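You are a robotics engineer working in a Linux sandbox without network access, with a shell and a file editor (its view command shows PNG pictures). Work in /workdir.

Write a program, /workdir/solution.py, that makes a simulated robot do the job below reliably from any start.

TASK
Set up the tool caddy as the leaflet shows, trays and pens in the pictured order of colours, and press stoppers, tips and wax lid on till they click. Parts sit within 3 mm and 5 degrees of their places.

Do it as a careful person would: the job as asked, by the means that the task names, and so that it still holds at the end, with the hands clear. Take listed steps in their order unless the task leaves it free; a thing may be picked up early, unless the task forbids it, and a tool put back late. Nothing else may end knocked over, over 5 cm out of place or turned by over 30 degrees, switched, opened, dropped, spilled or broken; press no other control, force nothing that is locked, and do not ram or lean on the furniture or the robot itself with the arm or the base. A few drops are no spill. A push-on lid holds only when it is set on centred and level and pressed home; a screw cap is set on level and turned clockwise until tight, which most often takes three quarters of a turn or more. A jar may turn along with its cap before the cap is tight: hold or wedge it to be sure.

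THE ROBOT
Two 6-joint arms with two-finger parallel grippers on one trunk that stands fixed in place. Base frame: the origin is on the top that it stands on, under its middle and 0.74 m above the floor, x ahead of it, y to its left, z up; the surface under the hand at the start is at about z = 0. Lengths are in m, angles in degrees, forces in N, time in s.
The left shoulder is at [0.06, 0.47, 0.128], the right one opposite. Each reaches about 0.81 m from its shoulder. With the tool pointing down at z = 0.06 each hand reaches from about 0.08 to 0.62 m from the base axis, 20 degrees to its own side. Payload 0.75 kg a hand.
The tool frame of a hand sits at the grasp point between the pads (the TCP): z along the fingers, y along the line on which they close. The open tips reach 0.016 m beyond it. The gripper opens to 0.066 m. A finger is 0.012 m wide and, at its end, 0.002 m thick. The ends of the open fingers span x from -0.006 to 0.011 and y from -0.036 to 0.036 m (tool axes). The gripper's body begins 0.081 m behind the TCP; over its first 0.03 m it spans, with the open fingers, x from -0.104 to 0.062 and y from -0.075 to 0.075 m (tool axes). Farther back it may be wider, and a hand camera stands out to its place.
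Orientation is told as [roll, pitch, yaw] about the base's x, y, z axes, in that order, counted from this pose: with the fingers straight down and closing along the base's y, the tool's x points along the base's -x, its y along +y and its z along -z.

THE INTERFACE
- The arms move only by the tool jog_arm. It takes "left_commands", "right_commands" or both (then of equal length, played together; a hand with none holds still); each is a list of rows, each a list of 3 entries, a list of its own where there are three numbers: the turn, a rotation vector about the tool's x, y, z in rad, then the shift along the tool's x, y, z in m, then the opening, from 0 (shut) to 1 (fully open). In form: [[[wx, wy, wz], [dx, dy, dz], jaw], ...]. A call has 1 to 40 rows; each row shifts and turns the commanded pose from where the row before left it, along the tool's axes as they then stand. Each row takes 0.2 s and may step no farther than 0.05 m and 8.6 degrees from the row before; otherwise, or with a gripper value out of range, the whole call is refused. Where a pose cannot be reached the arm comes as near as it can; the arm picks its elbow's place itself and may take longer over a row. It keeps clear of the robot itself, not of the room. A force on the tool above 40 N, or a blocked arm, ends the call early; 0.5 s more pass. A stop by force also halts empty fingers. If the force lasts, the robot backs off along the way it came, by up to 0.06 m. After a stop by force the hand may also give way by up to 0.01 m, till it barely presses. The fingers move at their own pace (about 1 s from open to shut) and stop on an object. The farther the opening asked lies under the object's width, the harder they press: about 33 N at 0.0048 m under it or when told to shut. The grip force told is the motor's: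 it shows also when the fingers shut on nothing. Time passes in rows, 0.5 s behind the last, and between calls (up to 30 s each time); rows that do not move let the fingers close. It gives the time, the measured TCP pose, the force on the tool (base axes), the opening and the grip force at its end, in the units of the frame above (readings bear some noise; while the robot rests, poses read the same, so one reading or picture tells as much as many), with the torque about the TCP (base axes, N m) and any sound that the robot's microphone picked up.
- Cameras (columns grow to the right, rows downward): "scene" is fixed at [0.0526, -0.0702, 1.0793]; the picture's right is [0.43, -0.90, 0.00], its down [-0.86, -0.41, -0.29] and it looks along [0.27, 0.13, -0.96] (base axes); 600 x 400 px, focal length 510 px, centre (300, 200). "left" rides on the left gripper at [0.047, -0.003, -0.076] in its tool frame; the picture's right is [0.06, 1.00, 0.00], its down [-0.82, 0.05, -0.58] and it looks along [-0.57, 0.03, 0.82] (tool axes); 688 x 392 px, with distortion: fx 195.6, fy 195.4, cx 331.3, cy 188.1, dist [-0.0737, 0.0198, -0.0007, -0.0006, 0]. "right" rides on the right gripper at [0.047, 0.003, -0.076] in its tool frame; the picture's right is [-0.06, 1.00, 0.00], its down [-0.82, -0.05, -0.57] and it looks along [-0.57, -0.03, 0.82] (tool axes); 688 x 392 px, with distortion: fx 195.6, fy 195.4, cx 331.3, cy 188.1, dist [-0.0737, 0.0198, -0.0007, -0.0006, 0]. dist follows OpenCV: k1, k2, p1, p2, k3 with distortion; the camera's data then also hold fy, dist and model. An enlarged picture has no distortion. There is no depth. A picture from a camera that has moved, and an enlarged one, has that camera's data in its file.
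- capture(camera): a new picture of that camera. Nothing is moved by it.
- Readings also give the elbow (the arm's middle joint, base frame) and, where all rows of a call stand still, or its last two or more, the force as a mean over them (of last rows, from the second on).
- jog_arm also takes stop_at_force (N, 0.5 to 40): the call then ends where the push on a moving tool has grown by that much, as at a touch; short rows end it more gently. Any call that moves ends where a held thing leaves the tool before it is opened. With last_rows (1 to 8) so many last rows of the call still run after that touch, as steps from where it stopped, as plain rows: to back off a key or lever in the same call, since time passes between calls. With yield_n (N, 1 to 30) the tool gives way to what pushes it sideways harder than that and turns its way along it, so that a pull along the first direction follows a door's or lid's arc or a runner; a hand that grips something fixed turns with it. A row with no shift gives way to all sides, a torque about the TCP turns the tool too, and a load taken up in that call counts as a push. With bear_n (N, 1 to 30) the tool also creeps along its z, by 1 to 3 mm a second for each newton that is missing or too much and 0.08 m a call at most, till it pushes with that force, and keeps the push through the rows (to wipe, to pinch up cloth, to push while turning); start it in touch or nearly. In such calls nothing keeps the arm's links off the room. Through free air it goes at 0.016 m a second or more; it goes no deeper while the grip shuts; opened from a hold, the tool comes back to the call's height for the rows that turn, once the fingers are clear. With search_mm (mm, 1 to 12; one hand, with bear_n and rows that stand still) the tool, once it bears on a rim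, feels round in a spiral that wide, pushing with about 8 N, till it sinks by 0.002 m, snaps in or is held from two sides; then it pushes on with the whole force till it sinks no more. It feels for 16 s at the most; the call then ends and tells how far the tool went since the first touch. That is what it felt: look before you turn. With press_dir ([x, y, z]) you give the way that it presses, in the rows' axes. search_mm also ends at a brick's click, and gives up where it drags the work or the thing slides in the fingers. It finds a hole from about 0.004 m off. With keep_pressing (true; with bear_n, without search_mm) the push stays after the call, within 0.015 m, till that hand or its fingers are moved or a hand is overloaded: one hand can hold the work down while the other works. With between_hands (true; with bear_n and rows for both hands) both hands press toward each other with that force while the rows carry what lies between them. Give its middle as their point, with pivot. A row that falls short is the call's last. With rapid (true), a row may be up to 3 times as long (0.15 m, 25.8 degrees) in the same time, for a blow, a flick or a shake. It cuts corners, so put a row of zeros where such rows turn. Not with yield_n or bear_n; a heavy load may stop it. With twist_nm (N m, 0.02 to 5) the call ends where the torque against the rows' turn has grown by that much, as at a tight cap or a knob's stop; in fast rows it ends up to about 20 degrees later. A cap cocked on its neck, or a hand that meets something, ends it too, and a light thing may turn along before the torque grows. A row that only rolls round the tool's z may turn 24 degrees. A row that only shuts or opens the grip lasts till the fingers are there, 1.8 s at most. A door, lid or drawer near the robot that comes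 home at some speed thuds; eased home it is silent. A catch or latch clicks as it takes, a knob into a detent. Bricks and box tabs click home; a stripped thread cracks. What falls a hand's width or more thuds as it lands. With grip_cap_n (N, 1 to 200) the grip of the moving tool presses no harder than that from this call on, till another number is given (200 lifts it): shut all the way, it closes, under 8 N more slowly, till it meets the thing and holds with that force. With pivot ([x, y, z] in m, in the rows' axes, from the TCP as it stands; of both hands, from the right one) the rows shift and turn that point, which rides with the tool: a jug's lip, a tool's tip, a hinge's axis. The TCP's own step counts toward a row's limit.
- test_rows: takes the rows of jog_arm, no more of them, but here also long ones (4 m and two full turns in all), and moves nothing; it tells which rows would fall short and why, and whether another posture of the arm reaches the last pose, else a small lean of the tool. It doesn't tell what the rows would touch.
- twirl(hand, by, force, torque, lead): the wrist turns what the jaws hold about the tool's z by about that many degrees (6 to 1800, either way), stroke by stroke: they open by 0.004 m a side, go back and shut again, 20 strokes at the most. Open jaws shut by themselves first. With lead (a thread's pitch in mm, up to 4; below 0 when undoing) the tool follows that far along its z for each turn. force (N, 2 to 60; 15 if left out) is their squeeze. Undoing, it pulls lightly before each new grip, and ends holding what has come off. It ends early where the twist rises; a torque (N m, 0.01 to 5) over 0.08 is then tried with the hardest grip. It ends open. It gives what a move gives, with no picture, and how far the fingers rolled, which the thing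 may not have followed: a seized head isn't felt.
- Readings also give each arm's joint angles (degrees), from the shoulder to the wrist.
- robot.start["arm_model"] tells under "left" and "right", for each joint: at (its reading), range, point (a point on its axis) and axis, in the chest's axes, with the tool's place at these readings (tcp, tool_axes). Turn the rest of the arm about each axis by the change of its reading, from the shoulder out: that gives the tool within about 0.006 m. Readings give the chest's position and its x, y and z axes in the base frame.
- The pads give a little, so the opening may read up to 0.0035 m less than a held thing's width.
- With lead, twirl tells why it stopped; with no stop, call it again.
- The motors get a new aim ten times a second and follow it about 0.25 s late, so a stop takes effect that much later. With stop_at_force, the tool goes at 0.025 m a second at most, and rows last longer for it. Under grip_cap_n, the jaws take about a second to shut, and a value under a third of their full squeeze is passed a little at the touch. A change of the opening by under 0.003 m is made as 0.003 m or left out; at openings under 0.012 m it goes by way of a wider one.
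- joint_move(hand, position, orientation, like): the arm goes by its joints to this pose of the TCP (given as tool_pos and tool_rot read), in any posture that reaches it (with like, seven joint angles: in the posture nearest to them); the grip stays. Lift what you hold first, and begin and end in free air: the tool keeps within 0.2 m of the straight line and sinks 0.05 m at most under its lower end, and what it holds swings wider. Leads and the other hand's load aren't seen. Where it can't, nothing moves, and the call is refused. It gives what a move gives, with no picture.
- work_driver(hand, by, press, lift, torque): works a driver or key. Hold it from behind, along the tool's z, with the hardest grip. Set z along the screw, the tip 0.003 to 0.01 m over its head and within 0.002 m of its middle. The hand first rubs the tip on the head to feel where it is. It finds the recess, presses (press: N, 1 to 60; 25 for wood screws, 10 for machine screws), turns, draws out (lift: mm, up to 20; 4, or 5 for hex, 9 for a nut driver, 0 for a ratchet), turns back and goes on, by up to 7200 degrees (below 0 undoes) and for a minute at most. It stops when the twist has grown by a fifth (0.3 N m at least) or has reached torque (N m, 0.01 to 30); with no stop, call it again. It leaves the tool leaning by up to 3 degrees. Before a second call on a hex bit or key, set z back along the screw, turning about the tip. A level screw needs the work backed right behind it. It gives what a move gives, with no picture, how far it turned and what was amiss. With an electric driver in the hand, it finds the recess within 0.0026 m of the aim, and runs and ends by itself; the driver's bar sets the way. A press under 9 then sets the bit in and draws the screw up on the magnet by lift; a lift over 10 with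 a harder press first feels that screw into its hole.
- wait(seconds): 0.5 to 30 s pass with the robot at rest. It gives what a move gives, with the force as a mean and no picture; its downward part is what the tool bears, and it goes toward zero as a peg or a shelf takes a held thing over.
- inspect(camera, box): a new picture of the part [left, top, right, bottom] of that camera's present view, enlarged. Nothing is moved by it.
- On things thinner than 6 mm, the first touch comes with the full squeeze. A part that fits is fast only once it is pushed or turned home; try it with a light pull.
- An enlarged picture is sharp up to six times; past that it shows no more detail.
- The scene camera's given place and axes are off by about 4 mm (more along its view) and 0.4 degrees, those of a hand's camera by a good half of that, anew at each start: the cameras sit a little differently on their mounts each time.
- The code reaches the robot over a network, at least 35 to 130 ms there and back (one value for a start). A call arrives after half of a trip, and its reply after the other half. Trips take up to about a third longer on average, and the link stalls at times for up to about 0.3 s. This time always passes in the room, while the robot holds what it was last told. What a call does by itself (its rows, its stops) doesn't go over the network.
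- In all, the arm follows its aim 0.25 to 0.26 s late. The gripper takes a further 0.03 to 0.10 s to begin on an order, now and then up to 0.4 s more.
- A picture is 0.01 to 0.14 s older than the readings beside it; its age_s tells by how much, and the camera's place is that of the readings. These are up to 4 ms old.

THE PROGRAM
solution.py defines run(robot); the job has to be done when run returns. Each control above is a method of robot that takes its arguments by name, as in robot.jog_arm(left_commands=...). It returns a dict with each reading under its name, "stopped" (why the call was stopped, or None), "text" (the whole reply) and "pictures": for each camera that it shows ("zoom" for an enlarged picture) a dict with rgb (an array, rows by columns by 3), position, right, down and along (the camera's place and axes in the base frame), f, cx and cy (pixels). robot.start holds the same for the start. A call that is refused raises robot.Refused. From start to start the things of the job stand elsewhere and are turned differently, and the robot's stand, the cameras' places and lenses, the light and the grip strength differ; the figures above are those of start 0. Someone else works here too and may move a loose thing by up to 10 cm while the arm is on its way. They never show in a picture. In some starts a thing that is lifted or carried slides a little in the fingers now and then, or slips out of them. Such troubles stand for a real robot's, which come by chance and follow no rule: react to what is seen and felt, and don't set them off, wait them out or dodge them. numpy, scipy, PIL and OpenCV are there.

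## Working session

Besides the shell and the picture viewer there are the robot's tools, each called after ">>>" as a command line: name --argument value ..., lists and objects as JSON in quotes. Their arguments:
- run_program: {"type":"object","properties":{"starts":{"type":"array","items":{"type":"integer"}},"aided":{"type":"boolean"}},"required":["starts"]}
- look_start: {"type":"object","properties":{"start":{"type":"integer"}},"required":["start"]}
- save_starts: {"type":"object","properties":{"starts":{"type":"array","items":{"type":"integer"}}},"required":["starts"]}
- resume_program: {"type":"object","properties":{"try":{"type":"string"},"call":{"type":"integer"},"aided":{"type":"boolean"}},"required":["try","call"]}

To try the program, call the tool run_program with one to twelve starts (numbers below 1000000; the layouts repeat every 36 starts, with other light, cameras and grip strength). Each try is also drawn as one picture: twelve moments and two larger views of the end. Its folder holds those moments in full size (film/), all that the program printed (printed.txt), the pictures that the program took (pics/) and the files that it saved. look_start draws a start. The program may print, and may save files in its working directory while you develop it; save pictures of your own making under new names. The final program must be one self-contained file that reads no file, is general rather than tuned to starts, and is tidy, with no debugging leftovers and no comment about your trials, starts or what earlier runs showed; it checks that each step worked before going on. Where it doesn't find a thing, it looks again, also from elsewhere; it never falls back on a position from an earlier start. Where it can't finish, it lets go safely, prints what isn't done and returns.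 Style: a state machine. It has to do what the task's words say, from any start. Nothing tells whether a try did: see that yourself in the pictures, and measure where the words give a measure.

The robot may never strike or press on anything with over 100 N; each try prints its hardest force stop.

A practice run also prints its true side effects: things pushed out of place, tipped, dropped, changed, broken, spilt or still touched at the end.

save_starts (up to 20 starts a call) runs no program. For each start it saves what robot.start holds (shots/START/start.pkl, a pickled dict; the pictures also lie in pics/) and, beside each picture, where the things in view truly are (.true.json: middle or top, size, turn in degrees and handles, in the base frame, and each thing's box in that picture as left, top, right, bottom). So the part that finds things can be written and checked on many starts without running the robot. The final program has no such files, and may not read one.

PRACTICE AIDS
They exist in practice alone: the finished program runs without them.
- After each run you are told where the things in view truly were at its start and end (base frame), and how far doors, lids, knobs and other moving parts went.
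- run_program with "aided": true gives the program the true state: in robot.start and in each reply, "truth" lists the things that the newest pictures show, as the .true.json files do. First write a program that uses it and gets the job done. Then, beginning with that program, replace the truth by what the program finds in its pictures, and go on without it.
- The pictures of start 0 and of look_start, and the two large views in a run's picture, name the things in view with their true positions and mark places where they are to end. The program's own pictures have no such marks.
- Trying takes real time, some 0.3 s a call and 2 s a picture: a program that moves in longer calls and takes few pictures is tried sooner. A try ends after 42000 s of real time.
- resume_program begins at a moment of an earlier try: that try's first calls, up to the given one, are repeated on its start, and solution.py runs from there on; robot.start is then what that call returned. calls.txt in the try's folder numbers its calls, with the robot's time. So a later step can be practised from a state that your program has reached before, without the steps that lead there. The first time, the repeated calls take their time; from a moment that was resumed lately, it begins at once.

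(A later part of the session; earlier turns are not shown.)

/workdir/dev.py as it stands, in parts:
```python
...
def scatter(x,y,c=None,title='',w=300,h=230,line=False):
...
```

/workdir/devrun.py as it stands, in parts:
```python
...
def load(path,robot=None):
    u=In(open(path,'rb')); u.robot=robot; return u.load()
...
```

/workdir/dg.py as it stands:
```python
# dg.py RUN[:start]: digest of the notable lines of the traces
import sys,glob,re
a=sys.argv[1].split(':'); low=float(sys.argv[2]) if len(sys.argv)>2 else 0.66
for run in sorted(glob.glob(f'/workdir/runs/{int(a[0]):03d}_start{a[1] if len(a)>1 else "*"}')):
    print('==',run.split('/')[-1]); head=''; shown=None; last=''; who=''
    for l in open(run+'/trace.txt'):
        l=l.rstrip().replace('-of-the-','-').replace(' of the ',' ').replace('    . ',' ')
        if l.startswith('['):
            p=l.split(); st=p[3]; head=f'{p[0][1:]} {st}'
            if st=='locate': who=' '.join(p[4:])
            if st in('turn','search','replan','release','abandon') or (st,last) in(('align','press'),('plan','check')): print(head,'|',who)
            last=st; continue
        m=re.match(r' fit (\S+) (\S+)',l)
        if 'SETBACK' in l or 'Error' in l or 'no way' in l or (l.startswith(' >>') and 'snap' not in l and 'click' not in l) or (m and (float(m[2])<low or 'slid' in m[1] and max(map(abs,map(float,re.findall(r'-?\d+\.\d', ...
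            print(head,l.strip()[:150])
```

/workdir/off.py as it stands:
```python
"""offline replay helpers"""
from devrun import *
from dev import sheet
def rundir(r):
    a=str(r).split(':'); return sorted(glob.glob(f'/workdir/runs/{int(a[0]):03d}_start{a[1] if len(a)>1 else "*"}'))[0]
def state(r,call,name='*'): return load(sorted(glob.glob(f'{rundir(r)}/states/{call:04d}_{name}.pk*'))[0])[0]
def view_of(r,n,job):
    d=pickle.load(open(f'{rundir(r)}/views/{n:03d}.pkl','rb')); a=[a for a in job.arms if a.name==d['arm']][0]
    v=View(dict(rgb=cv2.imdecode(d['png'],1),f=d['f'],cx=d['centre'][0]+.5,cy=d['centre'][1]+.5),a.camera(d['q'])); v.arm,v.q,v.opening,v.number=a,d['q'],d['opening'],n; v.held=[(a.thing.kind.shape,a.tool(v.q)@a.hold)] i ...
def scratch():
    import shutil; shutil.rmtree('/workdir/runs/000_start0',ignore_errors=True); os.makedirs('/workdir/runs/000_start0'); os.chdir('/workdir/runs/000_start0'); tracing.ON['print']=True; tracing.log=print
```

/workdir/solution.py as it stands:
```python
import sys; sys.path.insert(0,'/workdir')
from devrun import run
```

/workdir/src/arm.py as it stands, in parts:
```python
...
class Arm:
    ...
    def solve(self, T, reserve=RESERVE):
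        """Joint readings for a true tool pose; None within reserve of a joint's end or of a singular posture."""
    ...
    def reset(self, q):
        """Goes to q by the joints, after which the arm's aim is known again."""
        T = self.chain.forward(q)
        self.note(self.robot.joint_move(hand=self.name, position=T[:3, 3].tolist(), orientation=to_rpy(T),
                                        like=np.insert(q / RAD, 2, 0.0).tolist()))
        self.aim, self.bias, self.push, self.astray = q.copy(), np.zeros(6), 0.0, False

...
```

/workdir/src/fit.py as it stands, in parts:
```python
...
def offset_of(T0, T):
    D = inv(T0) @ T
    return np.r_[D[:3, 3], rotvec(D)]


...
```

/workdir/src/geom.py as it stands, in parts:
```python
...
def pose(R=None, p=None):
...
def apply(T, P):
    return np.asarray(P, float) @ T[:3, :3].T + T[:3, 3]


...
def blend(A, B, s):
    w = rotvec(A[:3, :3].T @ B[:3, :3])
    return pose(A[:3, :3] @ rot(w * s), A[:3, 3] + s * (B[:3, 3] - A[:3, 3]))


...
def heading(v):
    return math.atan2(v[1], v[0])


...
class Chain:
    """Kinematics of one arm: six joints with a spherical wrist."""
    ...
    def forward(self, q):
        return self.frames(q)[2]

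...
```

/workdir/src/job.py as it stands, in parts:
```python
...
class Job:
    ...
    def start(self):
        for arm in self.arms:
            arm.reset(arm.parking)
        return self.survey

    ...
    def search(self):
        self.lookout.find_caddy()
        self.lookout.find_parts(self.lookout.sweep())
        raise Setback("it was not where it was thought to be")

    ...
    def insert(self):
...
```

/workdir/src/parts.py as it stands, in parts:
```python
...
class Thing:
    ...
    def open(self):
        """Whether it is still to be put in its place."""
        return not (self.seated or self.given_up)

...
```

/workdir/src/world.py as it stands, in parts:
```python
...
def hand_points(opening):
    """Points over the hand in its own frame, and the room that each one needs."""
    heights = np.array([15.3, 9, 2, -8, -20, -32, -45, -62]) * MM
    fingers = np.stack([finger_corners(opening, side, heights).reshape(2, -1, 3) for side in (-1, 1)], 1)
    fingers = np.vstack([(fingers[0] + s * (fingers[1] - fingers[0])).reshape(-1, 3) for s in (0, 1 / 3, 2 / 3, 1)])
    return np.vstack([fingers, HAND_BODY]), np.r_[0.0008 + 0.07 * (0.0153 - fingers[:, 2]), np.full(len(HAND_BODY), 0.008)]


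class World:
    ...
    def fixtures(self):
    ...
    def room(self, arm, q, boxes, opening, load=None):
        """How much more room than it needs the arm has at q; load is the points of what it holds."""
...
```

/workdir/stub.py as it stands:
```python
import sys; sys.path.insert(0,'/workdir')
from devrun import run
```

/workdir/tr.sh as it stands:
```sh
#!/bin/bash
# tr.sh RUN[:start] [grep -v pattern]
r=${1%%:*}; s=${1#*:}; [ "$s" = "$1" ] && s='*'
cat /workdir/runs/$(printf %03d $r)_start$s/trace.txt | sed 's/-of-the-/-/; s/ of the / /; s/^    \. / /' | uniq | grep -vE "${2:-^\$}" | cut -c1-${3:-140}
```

>>> run_program --starts '[3,4,5,6]'

```text
start 3: the program ran to its end; ended at 453 s after 217 calls; force stops 0; side effects: none; picture: runs/028_start3/film.png
truly, at the start (base frame, m): tool caddy middle [0.226, -0.001, 0.017], turned 165.0 degrees; spouted tray middle [0.232, 0.266, 0.009], turned 126.0 degrees; spouted tray middle [0.374, 0.442, 0.009], turned 18.0 degrees; spouted tray middle [0.231, 0.411, 0.009], turned -35.0 degrees; spouted tray middle [0.374, 0.18, 0.009], turned 63.0 degrees; resin pen middle [0.264, -0.363, 0.019], turned -60.0 degrees; resin pen middle [0.216, -0.278, 0.019], turned -60.0 degrees; resin pen middle [0.24, -0.321, 0.019], turned -60.0 degrees; wax pot middle [0.435, -0.066, 0.011], turned -177.0 degrees; spout stopper middle [0.653, 0.159, 0.005], turned -53.0 degrees; spout stopper middle [0.421, 0.089, 0.005], turned 77.0 degrees; spout stopper middle [0.584, 0.316, 0.005], turned 75.0 degrees; spout stopper middle [0.519, 0.313, 0.005], turned 34.0 degrees; placer tip middle [0.338, -0.166, 0.007], turned 146.0 degrees; placer tip middle [0.415, -0.416, 0.007], turned -138.0 degrees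; placer tip middle [0.497, -0.376, 0.007], turned -83.0 degrees
truly, at the end (base frame, m): tool caddy middle [0.226, -0.001, 0.017], turned 165.0 degrees; spouted tray middle [0.325, -0.002, 0.021], turned 165.0 degrees; spouted tray middle [0.263, 0.015, 0.021], turned 165.0 degrees; spouted tray middle [0.198, 0.371, 0.009], turned -35.0 degrees; spouted tray middle [0.374, 0.18, 0.009], turned 63.0 degrees; resin pen middle [0.264, -0.363, 0.019], turned -60.0 degrees; resin pen middle [0.216, -0.278, 0.019], turned -60.0 degrees; resin pen middle [0.24, -0.321, 0.019], turned -60.0 degrees; wax pot middle [0.435, -0.066, 0.011], turned -177.0 degrees; spout stopper middle [0.653, 0.159, 0.005], turned -53.0 degrees; spout stopper middle [0.421, 0.089, 0.005], turned 77.0 degrees; spout stopper middle [0.584, 0.316, 0.005], turned 75.0 degrees; spout stopper middle [0.519, 0.313, 0.005], turned 34.0 degrees; placer tip middle [0.338, -0.166, 0.007], turned 146.0 degrees; placer tip middle [0.415, -0.416, 0.007], turned -138.0 degrees; placer tip middle [0.497, -0.376, 0.007], turned -83.0 degrees
pink tray: the fingers didn't close on it
pink tray: it has moved
pink tray: the fingers didn't close on it
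pink tray: the fingers didn't close on it
pink tray: the fingers didn't close on it
pink tray: the fingers didn't close on it
pink tray: the fingers didn't close on it
pink tray: the fingers didn't close on it
Not done: pink tray, blue tray, stopper of the green tray, stopper of the white tray, stopper of the pink tray, stopper of the blue tray, wax pot, lid of the wax pot, purple pen, orange pen, teal pen, tip of the purple pen, tip of the orange pen, tip of the teal pen

start 4: the program ran to its end; ended at 884 s after 555 calls; force stops 0; side effects: none; picture: runs/028_start4/film.png
truly, at the start (base frame, m): tool caddy middle [0.314, -0.059, 0.017], turned -90.0 degrees; spouted tray middle [0.4, 0.243, 0.009], turned 52.0 degrees; spouted tray middle [0.284, 0.277, 0.009], turned 132.0 degrees; spouted tray middle [0.406, 0.355, 0.009], turned -162.0 degrees; spouted tray middle [0.158, 0.17, 0.009], turned -86.0 degrees; resin pen middle [0.417, -0.405, 0.019], turned -63.0 degrees; resin pen middle [0.373, -0.317, 0.019], turned -63.0 degrees; resin pen middle [0.396, -0.362, 0.019], turned -63.0 degrees; wax pot middle [0.443, -0.185, 0.011], turned -20.0 degrees; spout stopper middle [0.336, 0.41, 0.005], turned -13.0 degrees; spout stopper middle [0.22, 0.422, 0.005], turned -119.0 degrees; spout stopper middle [0.408, 0.147, 0.005], turned -10.0 degrees; spout stopper middle [0.548, 0.33, 0.005], turned 37.0 degrees; placer tip middle [0.177, -0.198, 0.007], turned 97.0 degrees; placer tip middle [0.229, -0.332, 0.007], turned -93.0 degrees; placer tip middle [0.266, -0.292, 0.007], turned 77.0 degrees
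truly, at the end (base frame, m): tool caddy middle [0.314, -0.059, 0.017], turned -90.0 degrees; spouted tray middle [0.289, 0.037, 0.021], turned -91.0 degrees; spouted tray middle [0.289, -0.027, 0.021], turned -90.0 degrees; spouted tray middle [0.288, -0.091, 0.021], turned -91.0 degrees; spouted tray middle [0.287, -0.154, 0.021], turned -90.0 degrees; resin pen middle [0.372, 0.037, 0.068], turned -157.0 degrees; resin pen middle [0.372, -0.024, 0.068], turned -141.0 degrees; resin pen middle [0.372, -0.083, 0.068], turned 114.0 degrees; wax pot middle [0.372, -0.156, 0.023], turned 3.0 degrees; spout stopper middle [0.324, -0.155, 0.029], turned -90.0 degrees; spout stopper middle [0.325, -0.091, 0.029], turned 90.0 degrees; spout stopper middle [0.326, -0.027, 0.029], turned 90.0 degrees; spout stopper middle [0.326, 0.037, 0.029], turned 90.0 degrees; placer tip middle [0.177, -0.198, 0.007], turned 97.0 degrees; placer tip middle [0.229, -0.332, 0.007], turned -93.0 degrees; placer tip middle [0.266, -0.292, 0.007], turned 77.0 degrees
tip of the purple pen: the fingers didn't close on it
tip of the purple pen: the fingers didn't close on it
tip of the purple pen: the fingers didn't close on it
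tip of the purple pen: the fingers didn't close on it
tip of the purple pen: it has moved
tip of the purple pen: the caddy is not in sight
Not done: tip of the purple pen, tip of the orange pen, tip of the teal pen

start 5: the program ran to its end; ended at 833 s after 518 calls; force stops 0; side effects: none; picture: runs/028_start5/film.png
truly, at the start (base frame, m): tool caddy middle [0.241, 0.197, 0.017], turned 1.0 degrees; spouted tray middle [0.23, 0.511, 0.009], turned -115.0 degrees; spouted tray middle [0.395, 0.51, 0.009], turned -6.0 degrees; spouted tray middle [0.463, 0.608, 0.009], turned 106.0 degrees; spouted tray middle [0.03, 0.27, 0.009], turned 175.0 degrees; resin pen middle [0.239, -0.12, 0.019], turned -102.0 degrees; resin pen middle [0.26, -0.024, 0.019], turned -102.0 degrees; resin pen middle [0.249, -0.073, 0.019], turned -102.0 degrees; wax pot middle [0.4, 0.072, 0.011], turned 0.0 degrees; spout stopper middle [0.276, 0.416, 0.005], turned -124.0 degrees; spout stopper middle [0.37, 0.704, 0.005], turned -179.0 degrees; spout stopper middle [0.205, 0.385, 0.005], turned 51.0 degrees; placer tip middle [0.341, 0.333, 0.007], turned -120.0 degrees; placer tip middle [0.334, -0.175, 0.007], turned 175.0 degrees; placer tip middle [0.466, -0.158, 0.007], turned 17.0 degrees; wax pot lid middle [0.295, 0.049, 0.006], turned -42.0 degrees
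truly, at the end (base frame, m): tool caddy middle [0.241, 0.198, 0.017], turned 1.0 degrees; spouted tray middle [0.145, 0.171, 0.021], turned 1.0 degrees; spouted tray middle [0.209, 0.171, 0.021], turned 1.0 degrees; spouted tray middle [0.274, 0.172, 0.021], turned 1.0 degrees; spouted tray middle [0.338, 0.173, 0.021], turned 1.0 degrees; resin pen middle [0.239, -0.12, 0.019], turned -102.0 degrees; resin pen middle [0.26, -0.024, 0.019], turned -102.0 degrees; resin pen middle [0.249, -0.073, 0.019], turned -102.0 degrees; wax pot middle [0.4, 0.072, 0.011], turned 0.0 degrees; spout stopper middle [0.208, 0.208, 0.029], turned -179.0 degrees; spout stopper middle [0.37, 0.704, 0.005], turned -179.0 degrees; spout stopper middle [0.145, 0.208, 0.029], turned -179.0 degrees; placer tip middle [0.341, 0.333, 0.007], turned -120.0 degrees; placer tip middle [0.334, -0.175, 0.007], turned 175.0 degrees; placer tip middle [0.466, -0.158, 0.007], turned 17.0 degrees; wax pot lid middle [0.295, 0.049, 0.006], turned -42.0 degrees
stopper of the pink tray: it was not where it was thought to be
stopper of the pink tray: it was not where it was thought to be
stopper of the pink tray: it was not where it was thought to be
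stopper of the pink tray: it was not where it was thought to be
stopper of the pink tray: it was not where it was thought to be
stopper of the pink tray: it was not where it was thought to be
stopper of the pink tray: it was not where it was thought to be
stopper of the pink tray: it was not where it was thought to be
Not done: stopper of the pink tray, stopper of the blue tray, wax pot, lid of the wax pot, purple pen, orange pen, teal pen, tip of the purple pen, tip of the orange pen, tip of the teal pen

start 6: the program ran to its end; ended at 648 s after 405 calls; force stops 0; side effects: none; picture: runs/028_start6/film.png
truly, at the start (base frame, m): tool caddy middle [0.312, 0.035, 0.017], turned -11.0 degrees; spouted tray middle [0.285, 0.214, 0.009], turned 172.0 degrees; spouted tray middle [0.432, 0.211, 0.009], turned 174.0 degrees; spouted tray middle [0.312, 0.363, 0.009], turned -34.0 degrees; spouted tray middle [0.087, 0.159, 0.009], turned 132.0 degrees; resin pen middle [0.379, -0.352, 0.019], turned -104.0 degrees; resin pen middle [0.402, -0.257, 0.019], turned -104.0 degrees; resin pen middle [0.39, -0.305, 0.019], turned -104.0 degrees; wax pot middle [0.121, -0.078, 0.011], turned 154.0 degrees; spout stopper middle [0.351, 0.225, 0.005], turned 101.0 degrees; spout stopper middle [0.355, 0.177, 0.005], turned -2.0 degrees; spout stopper middle [0.418, 0.355, 0.005], turned -55.0 degrees; spout stopper middle [0.203, 0.369, 0.005], turned -78.0 degrees; placer tip middle [0.263, -0.103, 0.007], turned -49.0 degrees; placer tip middle [0.166, -0.187, 0.007], turned 154.0 degrees; placer tip middle [0.49, -0.297, 0.007], turned 69.0 degrees
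truly, at the end (base frame, m): tool caddy middle [0.312, 0.033, 0.017], turned -11.0 degrees; spouted tray middle [0.213, 0.026, 0.021], turned -11.0 degrees; spouted tray middle [0.276, 0.013, 0.021], turned -11.0 degrees; spouted tray middle [0.339, 0.001, 0.021], turned -11.0 degrees; spouted tray middle [0.402, -0.01, 0.021], turned -11.0 degrees; resin pen middle [0.379, -0.352, 0.019], turned -104.0 degrees; resin pen middle [0.402, -0.257, 0.019], turned -104.0 degrees; resin pen middle [0.39, -0.305, 0.019], turned -104.0 degrees; wax pot middle [0.121, -0.078, 0.011], turned 154.0 degrees; spout stopper middle [0.22, 0.063, 0.029], turned -11.0 degrees; spout stopper middle [0.283, 0.049, 0.029], turned -11.0 degrees; spout stopper middle [0.418, 0.355, 0.005], turned -55.0 degrees; spout stopper middle [0.203, 0.369, 0.005], turned -78.0 degrees; placer tip middle [0.263, -0.103, 0.007], turned -49.0 degrees; placer tip middle [0.166, -0.187, 0.007], turned 154.0 degrees; placer tip middle [0.49, -0.297, 0.007], turned 69.0 degrees
stopper of the green tray: it doesn't go home
stopper of the pink tray: the fingers didn't close on it
stopper of the pink tray: the fingers didn't close on it
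stopper of the pink tray: the fingers didn't close on it
stopper of the pink tray: the fingers didn't close on it
stopper of the pink tray: the fingers didn't close on it
stopper of the pink tray: the fingers didn't close on it
stopper of the pink tray: the fingers didn't close on it
Not done: stopper of the pink tray, stopper of the blue tray, wax pot, lid of the wax pot, purple pen, orange pen, teal pen, tip of the purple pen, tip of the orange pen, tip of the teal pen
```

```bash
cd /workdir; python3 dg.py 28 | cut -c1-170; ./tr.sh 28:3 | sed -n '/locate pink/,$p' | head -42
```

```text
== 028_start3
130 pick >> left hand out of reach, approached as far as the arm can: row 2 (row 2: the arm would meet the robot's body; short by 0.004 m and 0.0 degrees)
130 pick >> left hand out of reach, approached as far as the arm can: row 4 (row 4: the arm would meet the robot's body; short by 0.004 m and 0.0 degrees)
130 pick SETBACK pink tray the fingers didn't close on it at take:108 < pick:118 call 138
140 pick fit 060_lying-pink-tray 0.23 [0.0 -0.4 -0.3][0.1 0.0 -2.5]
140 pick SETBACK pink tray it has moved at take:99 < pick:118 call 142
148 pick >> left hand out of reach, approached as far as the arm can: row 18 (row 18: the arm would meet the robot's body; short by 0.008 m and 0.0 degrees)
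148 pick >> left hand out of reach, approached as far as the arm can: row 2 (row 2: the arm would meet the robot's body; short by 0.005 m and 0.0 degrees)
148 pick >> left hand out of reach, approached as far as the arm can: row 6 (row 6: the arm would meet the robot's body; short by 0.007 m and 0.0 degrees)
148 pick SETBACK pink tray the fingers didn't close on it at take:108 < pick:118 call 156
158 pick >> left hand out of reach, approached as far as the arm can: row 8 (row 8: the arm would meet the robot's body; short by 0.008 m and 0.0 degrees)
158 pick >> left hand out of reach, approached as far as the arm can: row 10 (row 10: the arm would meet the robot's body; short by 0.008 m and 1.0 degrees)
158 pick SETBACK pink tray the fingers didn't close on it at take:108 < pick:118 call 166
168 pick SETBACK pink tray the fingers didn't close on it at take:108 < pick:118 call 176
182 pick >> left hand out of reach, approached as far as the arm can: row 17 (row 17: the arm would meet the robot's body; short by 0.005 m and 0.0 degrees)
182 pick >> left hand out of reach, approached as far as the arm can: row 9 (row 9: the arm would meet the robot's body; short by 0.008 m and 1.0 degrees)
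182 pick >> left hand out of reach, approached as far as the arm can: row 13 (row 13: the arm would meet the robot's body; short by 0.008 m and 2.0 degrees)
182 pick SETBACK pink tray the fingers didn't close on it at take:108 < pick:118 call 190
198 pick >> left hand out of reach, approached as far as the arm can: row 11 (row 11: the arm would meet the robot's body; short by 0.004 m and 1.0 degrees)
198 pick >> left hand out of reach, approached as far as the arm can: row 14 (row 14: the arm would meet the robot's body; short by 0.007 m and 2.0 degrees)
198 pick SETBACK pink tray the fingers didn't close on it at take:108 < pick:118 call 206
208 pick SETBACK pink tray the fingers didn't close on it at take:108 < pick:118 call 217
== 028_start4
280 align fit 096_held-stopper-pink-tray 0.54 [0.3 -0.1 -0.7][-0.1 0.1 0.1]
449 align | orange pen
488 pick >> right hand out of reach, approached as far as the arm can: row 3 (row 3: the arm would meet the robot's body; short by 0.007 m and 0.0 degrees)
488 pick >> right hand out of reach, approached as far as the arm can: row 3 (row 3: the arm would meet the robot's body; short by 0.004 m and 0.0 degrees)
488 pick SETBACK tip purple pen the fingers didn't close on it at take:108 < pick:118 call 496
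498 pick >> right hand out of reach, approached as far as the arm can: row 3 (row 3: the arm would meet the robot's body; short by 0.005 m and 1.0 degrees)
498 pick SETBACK tip purple pen the fingers didn't close on it at take:108 < pick:118 call 506
508 pick >> right hand out of reach, approached as far as the arm can: row 6 (row 6: the arm would meet the robot's body; short by 0.008 m and 2.0 degrees)
508 pick >> right hand out of reach, approached as far as the arm can: row 5 (row 5: the arm would meet the robot's body; short by 0.008 m and 1.0 degrees)
508 pick SETBACK tip purple pen the fingers didn't close on it at take:108 < pick:118 call 516
518 pick >> right hand out of reach, approached as far as the arm can: row 7 (row 7: the arm would meet the robot's body; short by 0.007 m and 1.0 degrees)
518 pick >> right hand out of reach, approached as far as the arm can: row 6 (row 6: the arm would meet the robot's body; short by 0.008 m and 1.0 degrees)
518 pick SETBACK tip purple pen the fingers didn't close on it at take:108 < pick:118 call 526
526 locate >> right hand out of reach, approached as far as the arm can: row 11 (row 11: joint 6 at its end (1 is at the shoulder); short by 0.003 m and 4.0 degr
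530 pick >> right hand out of reach, approached as far as the arm can: row 1 (row 1: joint 6 at its end (1 is at the shoulder); short by 0.005 m and 4.0 degree
530 pick fit 159_lying-tip-purple-pen 0.00 [0.0 0.0 0.0][0.0 0.0 0.0]
530 pick SETBACK tip purple pen it has moved at take:99 < pick:118 call 532
532 locate >> right hand out of reach, approached as far as the arm can: row 1 (row 1: joint 6 at its end (1 is at the shoulder); short by 0.008 m and 7.0 degree
532 locate >> right hand out of reach, approached as far as the arm can: row 1 (row 1: joint 6 at its end (1 is at the shoulder); short by 0.006 m and 3.0 degree
532 locate >> right hand out of reach, approached as far as the arm can: row 1 (row 1: joint 6 at its end (1 is at the shoulder); short by 0.009 m and 3.0 degree
538 search | tip purple pen
538 search >> right hand out of reach, approached as far as the arm can: row 1 (row 1: joint 6 at its end (1 is at the shoulder); short by 0.023 m and 7.0 degree
538 search fit 163_find-caddy 0.43 [-134.0 -7.8 -5.4][-2.6 -9.1 -150.7]
538 search >> right hand out of reach, approached as far as the arm can: row 1 (row 1: joint 6 at its end (1 is at the shoulder); short by 0.03 m and 5.0 degrees
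538 search fit 164_find-caddy 0.53 [-57.8 -152.3 106.9][-2.5 6.2 18.5]
538 search >> right hand out of reach, approached as far as the arm can: row 1 (row 1: joint 6 at its end (1 is at the shoulder); short by 0.023 m and 4.0 degree
538 search fit 165_find-caddy 0.58 [-59.4 -161.9 109.3][-1.4 -1.4 12.8]
538 search SETBACK tip purple pen the caddy is not in sight at find_caddy:117 < search:83 call 544
544 locate >> right hand out of reach, approached as far as the arm can: row 5 (row 5: the arm would meet the robot's body; short by 0.033 m and 2.0 degrees)
544 locate >> right hand out of reach, approached as far as the arm can: row 1 (row 1: the arm would meet the robot's body; short by 0.019 m and 4.0 degrees)
544 locate >> right hand out of reach, approached as far as the arm can: row 1 (row 1: joint 6 at its end (1 is at the shoulder); short by 0.011 m and 7.0 degree
550 search | tip purple pen
550 search >> right hand out of reach, approached as far as the arm can: row 1 (row 1: the arm would meet the robot's body; short by 0.028 m and 7.0 degrees)
550 search fit 169_find-caddy 0.00 [0.0 0.0 0.0][0.0 0.0 0.0]
550 search >> right hand out of reach, approached as far as the arm can: row 1 (row 1: the arm would meet the robot's body; short by 0.039 m and 6.0 degrees)
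550 search SETBACK tip purple pen maximum recursion depth exceeded at norm:2787 < unit:17 < beam:20 < arm_blocks:70 < obstacles:82 < route:111 < reach:144 < trav
550 search RecursionError: maximum recursion depth exceeded
== 028_start5
203 align fit 077_held-stopper-green-tray 0.58 [-0.1 0.4 -0.9][0.1 0.0 0.4]
251 search | stopper pink tray
251 search SETBACK stopper pink tray it was not where it was thought to be at search:85 call 282
282 search | stopper pink tray
282 search SETBACK stopper pink tray it was not where it was thought to be at search:85 call 318
318 search | stopper pink tray
318 search SETBACK stopper pink tray it was not where it was thought to be at search:85 call 350
350 search | stopper pink tray
350 search SETBACK stopper pink tray it was not where it was thought to be at search:85 call 382
382 search | stopper pink tray
382 search SETBACK stopper pink tray it was not where it was thought to be at search:85 call 418
418 search | stopper pink tray
418 search SETBACK stopper pink tray it was not where it was thought to be at search:85 call 450
450 search | stopper pink tray
450 search SETBACK stopper pink tray it was not where it was thought to be at search:85 call 482
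482 search | stopper pink tray
482 search SETBACK stopper pink tray it was not where it was thought to be at search:85 call 518
== 028_start6
212 align | stopper green tray
229 align | stopper green tray
246 align | stopper green tray
257 press SETBACK stopper green tray it doesn't go home at press:223 call 267
267 replan | stopper green tray
337 pick >> left hand out of reach, approached as far as the arm can: row 4 (row 4: the arm would meet the robot's body; short by 0.003 m and 0.0 degrees)
337 pick >> left hand out of reach, approached as far as the arm can: row 2 (row 2: the arm would meet the robot's body; short by 0.005 m and 0.0 degrees)
337 pick SETBACK stopper pink tray the fingers didn't close on it at take:108 < pick:118 call 345
347 pick >> left hand out of reach, approached as far as the arm can: row 3 (row 3: the arm would meet the robot's body; short by 0.008 m and 0.0 degrees)
347 pick SETBACK stopper pink tray the fingers didn't close on it at take:108 < pick:118 call 355
357 pick >> left hand out of reach, approached as far as the arm can: row 3 (row 3: the arm would meet the robot's body; short by 0.004 m and 0.0 degrees)
357 pick SETBACK stopper pink tray the fingers didn't close on it at take:108 < pick:118 call 365
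367 pick >> left hand out of reach, approached as far as the arm can: row 4 (row 4: the arm would meet the robot's body; short by 0.007 m and 1.0 degrees)
367 pick SETBACK stopper pink tray the fingers didn't close on it at take:108 < pick:118 call 375
377 pick >> left hand out of reach, approached as far as the arm can: row 8 (row 8: the arm would meet the robot's body; short by 0.007 m and 1.0 degrees)
377 pick SETBACK stopper pink tray the fingers didn't close on it at take:108 < pick:118 call 385
387 pick >> left hand out of reach, approached as far as the arm can: row 5 (row 5: the arm would meet the robot's body; short by 0.01 m and 2.0 degrees)
387 pick >> left hand out of reach, approached as far as the arm can: row 6 (row 6: the arm would meet the robot's body; short by 0.004 m and 1.0 degrees)
387 pick SETBACK stopper pink tray the fingers didn't close on it at take:108 < pick:118 call 395
397 pick >> left hand out of reach, approached as far as the arm can: row 6 (row 6: the arm would meet the robot's body; short by 0.003 m and 0.0 degrees)
397 pick >> left hand out of reach, approached as far as the arm can: row 5 (row 5: the arm would meet the robot's body; short by 0.006 m and 1.0 degrees)
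397 pick >> left hand out of reach, approached as far as the arm can: row 4 (row 4: the arm would meet the robot's body; short by 0.009 m and 2.0 degrees)
397 pick SETBACK stopper pink tray the fingers didn't close on it at take:108 < pick:118 call 405
[128 t=246 cpu=36] locate pink tray
 examine pink tray 57 2.16/0.92 1.92/0.92
 fit 057_examine-pink-tray 0.92 [-0.7 0.8 0.1][0.1 -0.1 -0.1]
[130 t=249 cpu=37] plan 
 plan left True 45.20 [0.0 0.0 -1.0] [0.0 -0.0 -1.0]
[130 t=249 cpu=37] pick 
 fit 058_lying-pink-tray 0.96 [0.1 -0.7 -0.1][0.0 -0.1 0.1]
 >> left hand out of reach, approached as far as the arm can: row 2 (row 2: the arm would meet the robot's body; short by 0.004 m and 0.0 de
 settle [0.2 -0.3 11.8]
 >> left hand out of reach, approached as far as the arm can: row 4 (row 4: the arm would meet the robot's body; short by 0.004 m and 0.0 de
 settle [-4.5 1.6 12.3]
 settle [-1.2 0.3 15.7]
 settle [-1.7 -0.1 16.1]
 width 32.80 0.10
    SETBACK pink tray the fingers didn't close on it at take:108 < pick:118 call 138
[138 t=263 cpu=37] recover 
[138 t=263 cpu=37] choose 
[138 t=263 cpu=37] locate pink tray
 examine pink tray 59 2.17/0.95 1.96/0.96
 fit 059_examine-pink-tray 0.95 [-0.5 0.0 -0.2][0.2 0.7 -0.1]
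[140 t=266 cpu=38] plan 
 plan left True 45.20 [-0.0 0.0 -1.0] [0.0 -0.0 -1.0]
[140 t=266 cpu=38] pick 
 fit 060_lying-pink-tray 0.23 [0.0 -0.4 -0.3][0.1 0.0 -2.5]
    SETBACK pink tray it has moved at take:99 < pick:118 call 142
[142 t=269 cpu=38] recover 
[142 t=269 cpu=38] choose 
[142 t=269 cpu=38] locate pink tray
 examine pink tray 61 1.20/0.23
 examine pink tray 62 2.19/0.94 1.20/0.27
 fit 062_examine-pink-tray 0.94 [-32.3 -39.2 0.2][-0.5 -0.7 0.0]
 examine pink tray 63 2.21/0.95 1.95/0.95
 fit 063_examine-pink-tray 0.95 [0.2 0.3 0.2][0.3 0.2 -0.1]
[148 t=278 cpu=39] plan 
 plan left True 45.20 [0.4 -0.0 -0.9] [0.4 0.0 -0.9]
[148 t=278 cpu=39] pick 
 >> left hand out of reach, approached as far as the arm can: row 18 (row 18: the arm would meet the robot's body; short by 0.008 m and 0.0 
 fit 064_lying-pink-tray 0.94 [0.5 0.0 0.0][0.0 -0.2 0.0]
 >> left hand out of reach, approached as far as the arm can: row 2 (row 2: the arm would meet the robot's body; short by 0.005 m and 0.0 de
 >> left hand out of reach, approached as far as the arm can: row 6 (row 6: the arm would meet the robot's body; short by 0.007 m and 0.0 de
 settle [-6.0 8.4 63.1]
 settle [-6.0 8.1 64.7]
```

```bash
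cd /workdir && cat > t17.py <<'E'
from off import *
for r in ('28:3','28:4','28:6'):
    for f in sorted(glob.glob(rundir(r)+'/states/*_setback.pk'))[:7]:
        job=load(f)[0]
        if not job.grasp: continue
        a=job.arm; T=a.chain.forward(a.q); d=T[:3,3]-a.chain.shoulder
        R=rz(-heading(d))@T[:3,:3]
        print(r,f[-15:-11],a.name,a.q/RAD,'r %.3f z %.3f'%(np.hypot(*d[:2]),T[2,3]),'x',R[:,0],'z',R[:,2],'room %.3f'%job.world.room(a,a.q,job.world.fixtures(),a.width))
print(a.chain.shoulder,a.chain.low/RAD,a.chain.high/RAD)
E
python3 t17.py; grep -h "test_rows" -r runs/*/calls.txt | head -3; grep -n "test_rows" *.py runs/00*/solution.py | head
```

```text
28:3 0138 left [ 19.9887 -21.6776 151.0235   3.4858  50.8874  72.0996] r 0.177 z 0.039 x [-0.2188 -0.9747  0.0463] z [-0.0006 -0.0473 -0.9989] room 0.016
28:3 0142 left [ 19.9479 -26.7961 146.8868   3.2542  60.2474  71.8037] r 0.177 z 0.073 x [-0.2315 -0.9716  0.0487] z [-0.0025 -0.0495 -0.9988] room 0.017
28:3 0156 left [ 64.4846 -26.4091 146.361  -16.7958  71.4465 -58.0987] r 0.155 z 0.085 x [-0.0623  0.9443  0.3232] z [-0.0692  0.319  -0.9452] room -0.005
28:3 0166 left [ 63.1023 -34.096  147.0209  -9.9807  64.4922 -66.6959] r 0.171 z 0.096 x [-0.1557  0.9791  0.1311] z [ 0.0781  0.1446 -0.9864] room -0.003
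28:3 0176 left [ 63.1762 -37.3755 150.388   -5.5051  58.335  -69.3929] r 0.173 z 0.089 x [-0.2215  0.9747  0.0305] z [ 0.159  0.067 -0.985] room -0.004
28:3 0190 left [ 63.2312 -48.4777 151.471   -0.2554  60.6118 -73.6951] r 0.164 z 0.113 x [-0.2638  0.9616 -0.0751] z [ 0.2823  0.0025 -0.9593] room -0.011
28:3 0206 left [  0.2725 -51.2975 152.9086   9.2676  59.4925  49.4989] r 0.165 z 0.115 x [-0.4454 -0.8912 -0.0862] z [ 0.3448 -0.0819 -0.9351] room -0.008
28:4 0496 right [   0.0008  -11.5706  157.3706   59.4704   54.8941 -138.4994] r 0.215 z 0.044 x [-0.4218 -0.5706 -0.7046] z [ 0.4448  0.547  -0.7092] room 0.022
28:4 0506 right [  -0.5043  -14.1265  158.8298   57.0993   54.4446 -132.49  ] r 0.205 z 0.043 x [-0.4955 -0.5367 -0.683 ] z [ 0.4355  0.5268 -0.7299] room 0.012
28:4 0516 right [   0.5122  -16.4804  160.2495   56.08     52.6077 -129.2026] r 0.200 z 0.041 x [-0.5323 -0.532  -0.6585] z [ 0.4359  0.4947 -0.7519] room 0.005
28:4 0526 right [   0.3122  -18.9102  161.6311   53.701    51.5335 -126.0978] r 0.191 z 0.038 x [-0.5614 -0.5365 -0.6301] z [ 0.4234  0.4679 -0.7757] room -0.003
28:4 0532 right [  33.8932  -13.3056  130.1765   19.0822   84.6341 -175.2892] r 0.200 z 0.122 x [ 0.8278 -0.3995 -0.3939] z [-0.2172  0.4191 -0.8816] room 0.080
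28:4 0544 right [  35.6768  -10.1195  131.8546   22.7542   87.3437 -175.3001] r 0.189 z 0.115 x [ 0.7401 -0.4332 -0.5144] z [-0.2487  0.5344 -0.8078] room 0.069
28:4 0555 right [  27.8002  -33.2044  148.5385   20.3686  103.6986 -175.4007] r 0.077 z 0.139 x [ 0.3719 -0.6728 -0.6396] z [ 0.0102  0.6919 -0.7219] room -0.018
28:6 0267 left [ 53.7568   6.2875 126.1889  70.2798  32.1122  78.604 ] r 0.426 z 0.076 x [ 0.6079 -0.3556  0.7099] z [ 0.6069 -0.3683 -0.7043] room 0.066
28:6 0345 left [  38.6125  -23.1995  153.4477   -0.2737   49.4248 -127.1911] r 0.167 z 0.034 x [0.6104 0.7921 0.0064] z [ 0.0057  0.0036 -1.    ] room 0.016
28:6 0355 left [  38.5164  -26.0199  153.4031   -0.0753   51.6156 -127.9942] r 0.164 z 0.042 x [0.6171 0.7868 0.0116] z [ 0.0175  0.001  -0.9998] room 0.011
28:6 0365 left [  37.9938  -30.3709  153.2952   -0.0046   54.3344 -129.3034] r 0.161 z 0.055 x [0.6328 0.7737 0.0303] z [ 0.0478  0.0001 -0.9989] room 0.006
28:6 0375 left [  37.9865  -35.001   153.8566    0.4925   56.4326 -129.3963] r 0.156 z 0.064 x [0.6222 0.7815 0.0463] z [ 0.0822 -0.0064 -0.9966] room -0.003
28:6 0385 left [  36.4904  -37.7254  154.7664    2.1033   47.2709 -131.2936] r 0.185 z 0.073 x [0.6001 0.785  0.1536] z [ 0.2713 -0.0191 -0.9623] room 0.006
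28:6 0395 left [  39.2893  -33.5864  156.0167   -0.0031   48.2901 -127.9975] r 0.169 z 0.053 x [0.6076 0.788  0.0993] z [ 0.1613  0.     -0.9869] room -0.000
[0.06   0.4699 0.1281] [-175. -104.    2. -175. -105. -175.] [175.  70. 178. 175. 126. 175.]
43 35.0 s test_rows
runs/005_start13/solution.py:20:    r=robot.test_rows(left_commands=[[[0,0,0],[0,0.5,0],1]]); print(r['text'], r.keys())
```

View /workdir/runs/028_start3/film.png

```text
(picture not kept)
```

```bash
cd /workdir && grep -A3 -i "test\|would" runs/005_start13/printed.txt | head -12; cat > solution.py <<'E'
import sys; sys.path.insert(0,'/workdir/src')
from job import *
import pickle,time
def run(robot):
    arms=[Arm(robot,'left'),Arm(robot,'right')]
    for a in arms: a.reset(a.parking)
    rng=np.random.default_rng(1); out=[]; t0=time.time()
    while len(out)<1400 and time.time()-t0<900:
        a=arms[len(out)%4==3]; mast=rng.random()<0.3
        centre=np.zeros(3) if mast else a.chain.shoulder*[1,1,0]
        s=np.sign(a.chain.shoulder[1])
        b=s*rng.uniform(-20,100)*RAD if mast else s*rng.uniform(-120,60)*RAD
        d=rz(b)@X; z=rng.uniform(0.01,0.06) if rng.random()<0.5 else rng.uniform(0.06,0.33)
        R=rot(rz(rng.uniform(0,6.28))@X*rng.uniform(0,62)*RAD)@rz(rng.uniform(0,6.28))@TOOL_DOWN
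        A=pose(R,centre+d*0.33+z*Z); B=pose(R,centre+d*0.04+z*Z)
        qa=a.solve(A)
        if qa is None: continue
        qs=[a.aim+(qa-a.aim)*k/12 for k in range(13)]
        marks=[a.chain.forward(q) for q in qs]+[B]
        rows=[]
        for p,q in zip(marks,marks[1:]):
            st=offset_of(p,q); rows.append([st[3:].tolist(),st[:3].tolist(),1.0])
        try: r=robot.test_rows(**{a.name+'_commands':rows}); txt=r['text']
        except robot.Refused as e: txt='REFUSED '+str(e)
        out.append((a.name,mast,A,B,txt))
        if len(out)<8: print(txt)
    pickle.dump((out,robot.start['arm_model'],robot.start['chest position']),open('probe.pkl','wb'))
    print(len(out),time.time()-t0)
E
```

```text
(no output)
```

>>> run_program --starts '[3]'

```text
start 3: the program ran to its end; ended at 103 s after 1402 calls; force stops 0; side effects: none; picture: runs/029_start3/film.png
truly, at the start (base frame, m): tool caddy middle [0.226, -0.001, 0.017], turned 165.0 degrees; spouted tray middle [0.232, 0.266, 0.009], turned 126.0 degrees; spouted tray middle [0.374, 0.442, 0.009], turned 18.0 degrees; spouted tray middle [0.231, 0.411, 0.009], turned -35.0 degrees; spouted tray middle [0.374, 0.18, 0.009], turned 63.0 degrees; resin pen middle [0.264, -0.363, 0.019], turned -60.0 degrees; resin pen middle [0.216, -0.278, 0.019], turned -60.0 degrees; resin pen middle [0.24, -0.321, 0.019], turned -60.0 degrees; wax pot middle [0.435, -0.066, 0.011], turned -177.0 degrees; spout stopper middle [0.653, 0.159, 0.005], turned -53.0 degrees; spout stopper middle [0.421, 0.089, 0.005], turned 77.0 degrees; spout stopper middle [0.584, 0.316, 0.005], turned 75.0 degrees; spout stopper middle [0.519, 0.313, 0.005], turned 34.0 degrees; placer tip middle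 [0.338, -0.166, 0.007], turned 146.0 degrees; placer tip middle [0.415, -0.416, 0.007], turned -138.0 degrees; placer tip middle [0.497, -0.376, 0.007], turned -83.0 degrees
truly, at the end (base frame, m): tool caddy middle [0.226, -0.001, 0.017], turned 165.0 degrees; spouted tray middle [0.232, 0.266, 0.009], turned 126.0 degrees; spouted tray middle [0.374, 0.442, 0.009], turned 18.0 degrees; spouted tray middle [0.231, 0.411, 0.009], turned -35.0 degrees; spouted tray middle [0.374, 0.18, 0.009], turned 63.0 degrees; resin pen middle [0.264, -0.363, 0.019], turned -60.0 degrees; resin pen middle [0.216, -0.278, 0.019], turned -60.0 degrees; resin pen middle [0.24, -0.321, 0.019], turned -60.0 degrees; wax pot middle [0.435, -0.066, 0.011], turned -177.0 degrees; spout stopper middle [0.653, 0.159, 0.005], turned -53.0 degrees; spout stopper middle [0.421, 0.089, 0.005], turned 77.0 degrees; spout stopper middle [0.584, 0.316, 0.005], turned 75.0 degrees; spout stopper middle [0.519, 0.313, 0.005], turned 34.0 degrees; placer tip middle [0.338, -0.166, 0.007], turned 146.0 degrees; placer tip middle [0.415, -0.416, 0.007], turned -138.0 degrees; placer tip middle [0.497, -0.376, 0.007], turned -83.0 degrees
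left hand would fall short: row 13 (row 13: the arm would meet the robot's body; short by 0.112 m and 0.0 degrees; no clear posture reaches the last pose from here)
left hand would fall short: row 13 (row 13: the arm would meet the robot's body; short by 0.148 m and 0.0 degrees; no clear posture reaches the last pose from here)
left hand would fall short: row 13 (row 13: the arm would meet the robot's body; short by 0.123 m and 0.0 degrees; no clear posture reaches the last pose from here)
right hand would fall short: row 13 (row 13: joint 5 at its end (1 is at the shoulder); short by 0.012 m and 0.0 degrees; no clear posture reaches the last pose from here; it does with the tool turned by [12.0, 3.0, 8.0] degrees about the base axes)
left hand would fall short: row 13 (row 13: the arm would meet the robot's body; short by 0.018 m and 0.0 degrees; no clear posture reaches the last pose from here)
left hand would fall short: row 13 (row 13: the arm would meet the robot's body; short by 0.09 m and 0.0 degrees; no clear posture reaches the last pose from here; it does with the tool turned by [18.0, 17.0, -17.0] degrees about the base axes)
left hand would fall short: row 13 (row 13: the arm would meet the robot's body; short by 0.053 m and 0.0 degrees; no clear posture reaches the last pose from here)
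1400 180.86012601852417
```

```bash
cd /workdir && cp stub.py solution.py; cat > t18.py <<'E'
from off import *
import re,collections
out,model,chest=pickle.load(open('runs/029_start3/probe.pkl','rb'))
ch={n:Chain(model[n],chest) for n in ('left','right')}
rows=[]; c=collections.Counter()
for name,mast,A,B,txt in out:
    m=re.search(r'row (\d+): ([^;]*); short by ([\d.]+) m and ([\d.]+) deg',txt)
    c[(mast,m and m[1]=='13',m and m[2][:25])]+=1
    if m and m[1]=='13' and "robot's body" in m[2] and float(m[4])<1.5:
        T=blend(B,A,float(m[3])/0.29); rows.append((name,mast,T))
print(c)
pickle.dump((rows,ch),open('probe2.pkl','wb'))
P,need=hand_points(0.066)
import matplotlib; matplotlib.use('Agg'); import matplotlib.pyplot as plt
fig,ax=plt.subplots(2,3,figsize=(15,10))
for k,mast in enumerate((False,True)):
    D=[]
    for name,m,T in rows:
        if m!=mast: continue
        cen=np.zeros(3) if mast else ch[name].shoulder*[1,1,0]
        W=apply(T,P)-cen; r=np.hypot(W[:,0],W[:,1])
        rr=r if mast else np.hypot(r,np.maximum(W[:,2]-0.13,0))
        i=rr.argmin(); D.append((r[i],W[i,2],*P[i],T[2,3]))
    D=np.array(D)
    ax[k,0].scatter(D[:,0],D[:,1],c=D[:,4],s=8,cmap='jet'); ax[k,0].grid(); ax[k,0].set_title('r vs z of the nearest hand point; colour tool z')
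    ax[k,1].scatter(D[:,2]+np.random.normal(0,.002,len(D)),D[:,3]+np.random.normal(0,.002,len(D)),c=D[:,0],s=8,cmap='jet'); ax[k,1].set_title('x,y of point; colour r')
    s=ax[k,2].scatter(D[:,2]+np.random.normal(0,.002,len(D)),D[:,4]+np.random.normal(0,.002,len(D)),c=D[:,0],s=8,cmap='jet'); plt.colorbar(s)
plt.tight_layout(); plt.savefig('v/a.png',dpi=80)
E
python3 t18.py
```

```text
Counter({(False, True, 'the arm would meet the ro'): 786, (True, True, 'the arm would meet the ro'): 228, (False, None, None): 101, (False, True, 'joint 5 at its end (1 is '): 100, (True, None, None): 57, (False, True, 'joint 6 at its end (1 is '): 38, (True, False, 'the arm would meet the ro'): 28, (True, True, 'joint 6 at its end (1 is '): 24, (False, True, "the arm can't take that p"): 12, (False, False, 'the arm would meet the ro'): 11, (True, True, 'joint 5 at its end (1 is '): 7, (False, True, 'joint 1 at its end (1 is '): 6, (True, True, 'joint 4 at its end (1 is '): 2})Traceback (most recent call last):
  File "/workdir/t18.py", line 14, in <module>
    import matplotlib; matplotlib.use('Agg'); import matplotlib.pyplot as plt
    ^^^^^^^^^^^^^^^^^
ModuleNotFoundError: No module named 'matplotlib'
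```

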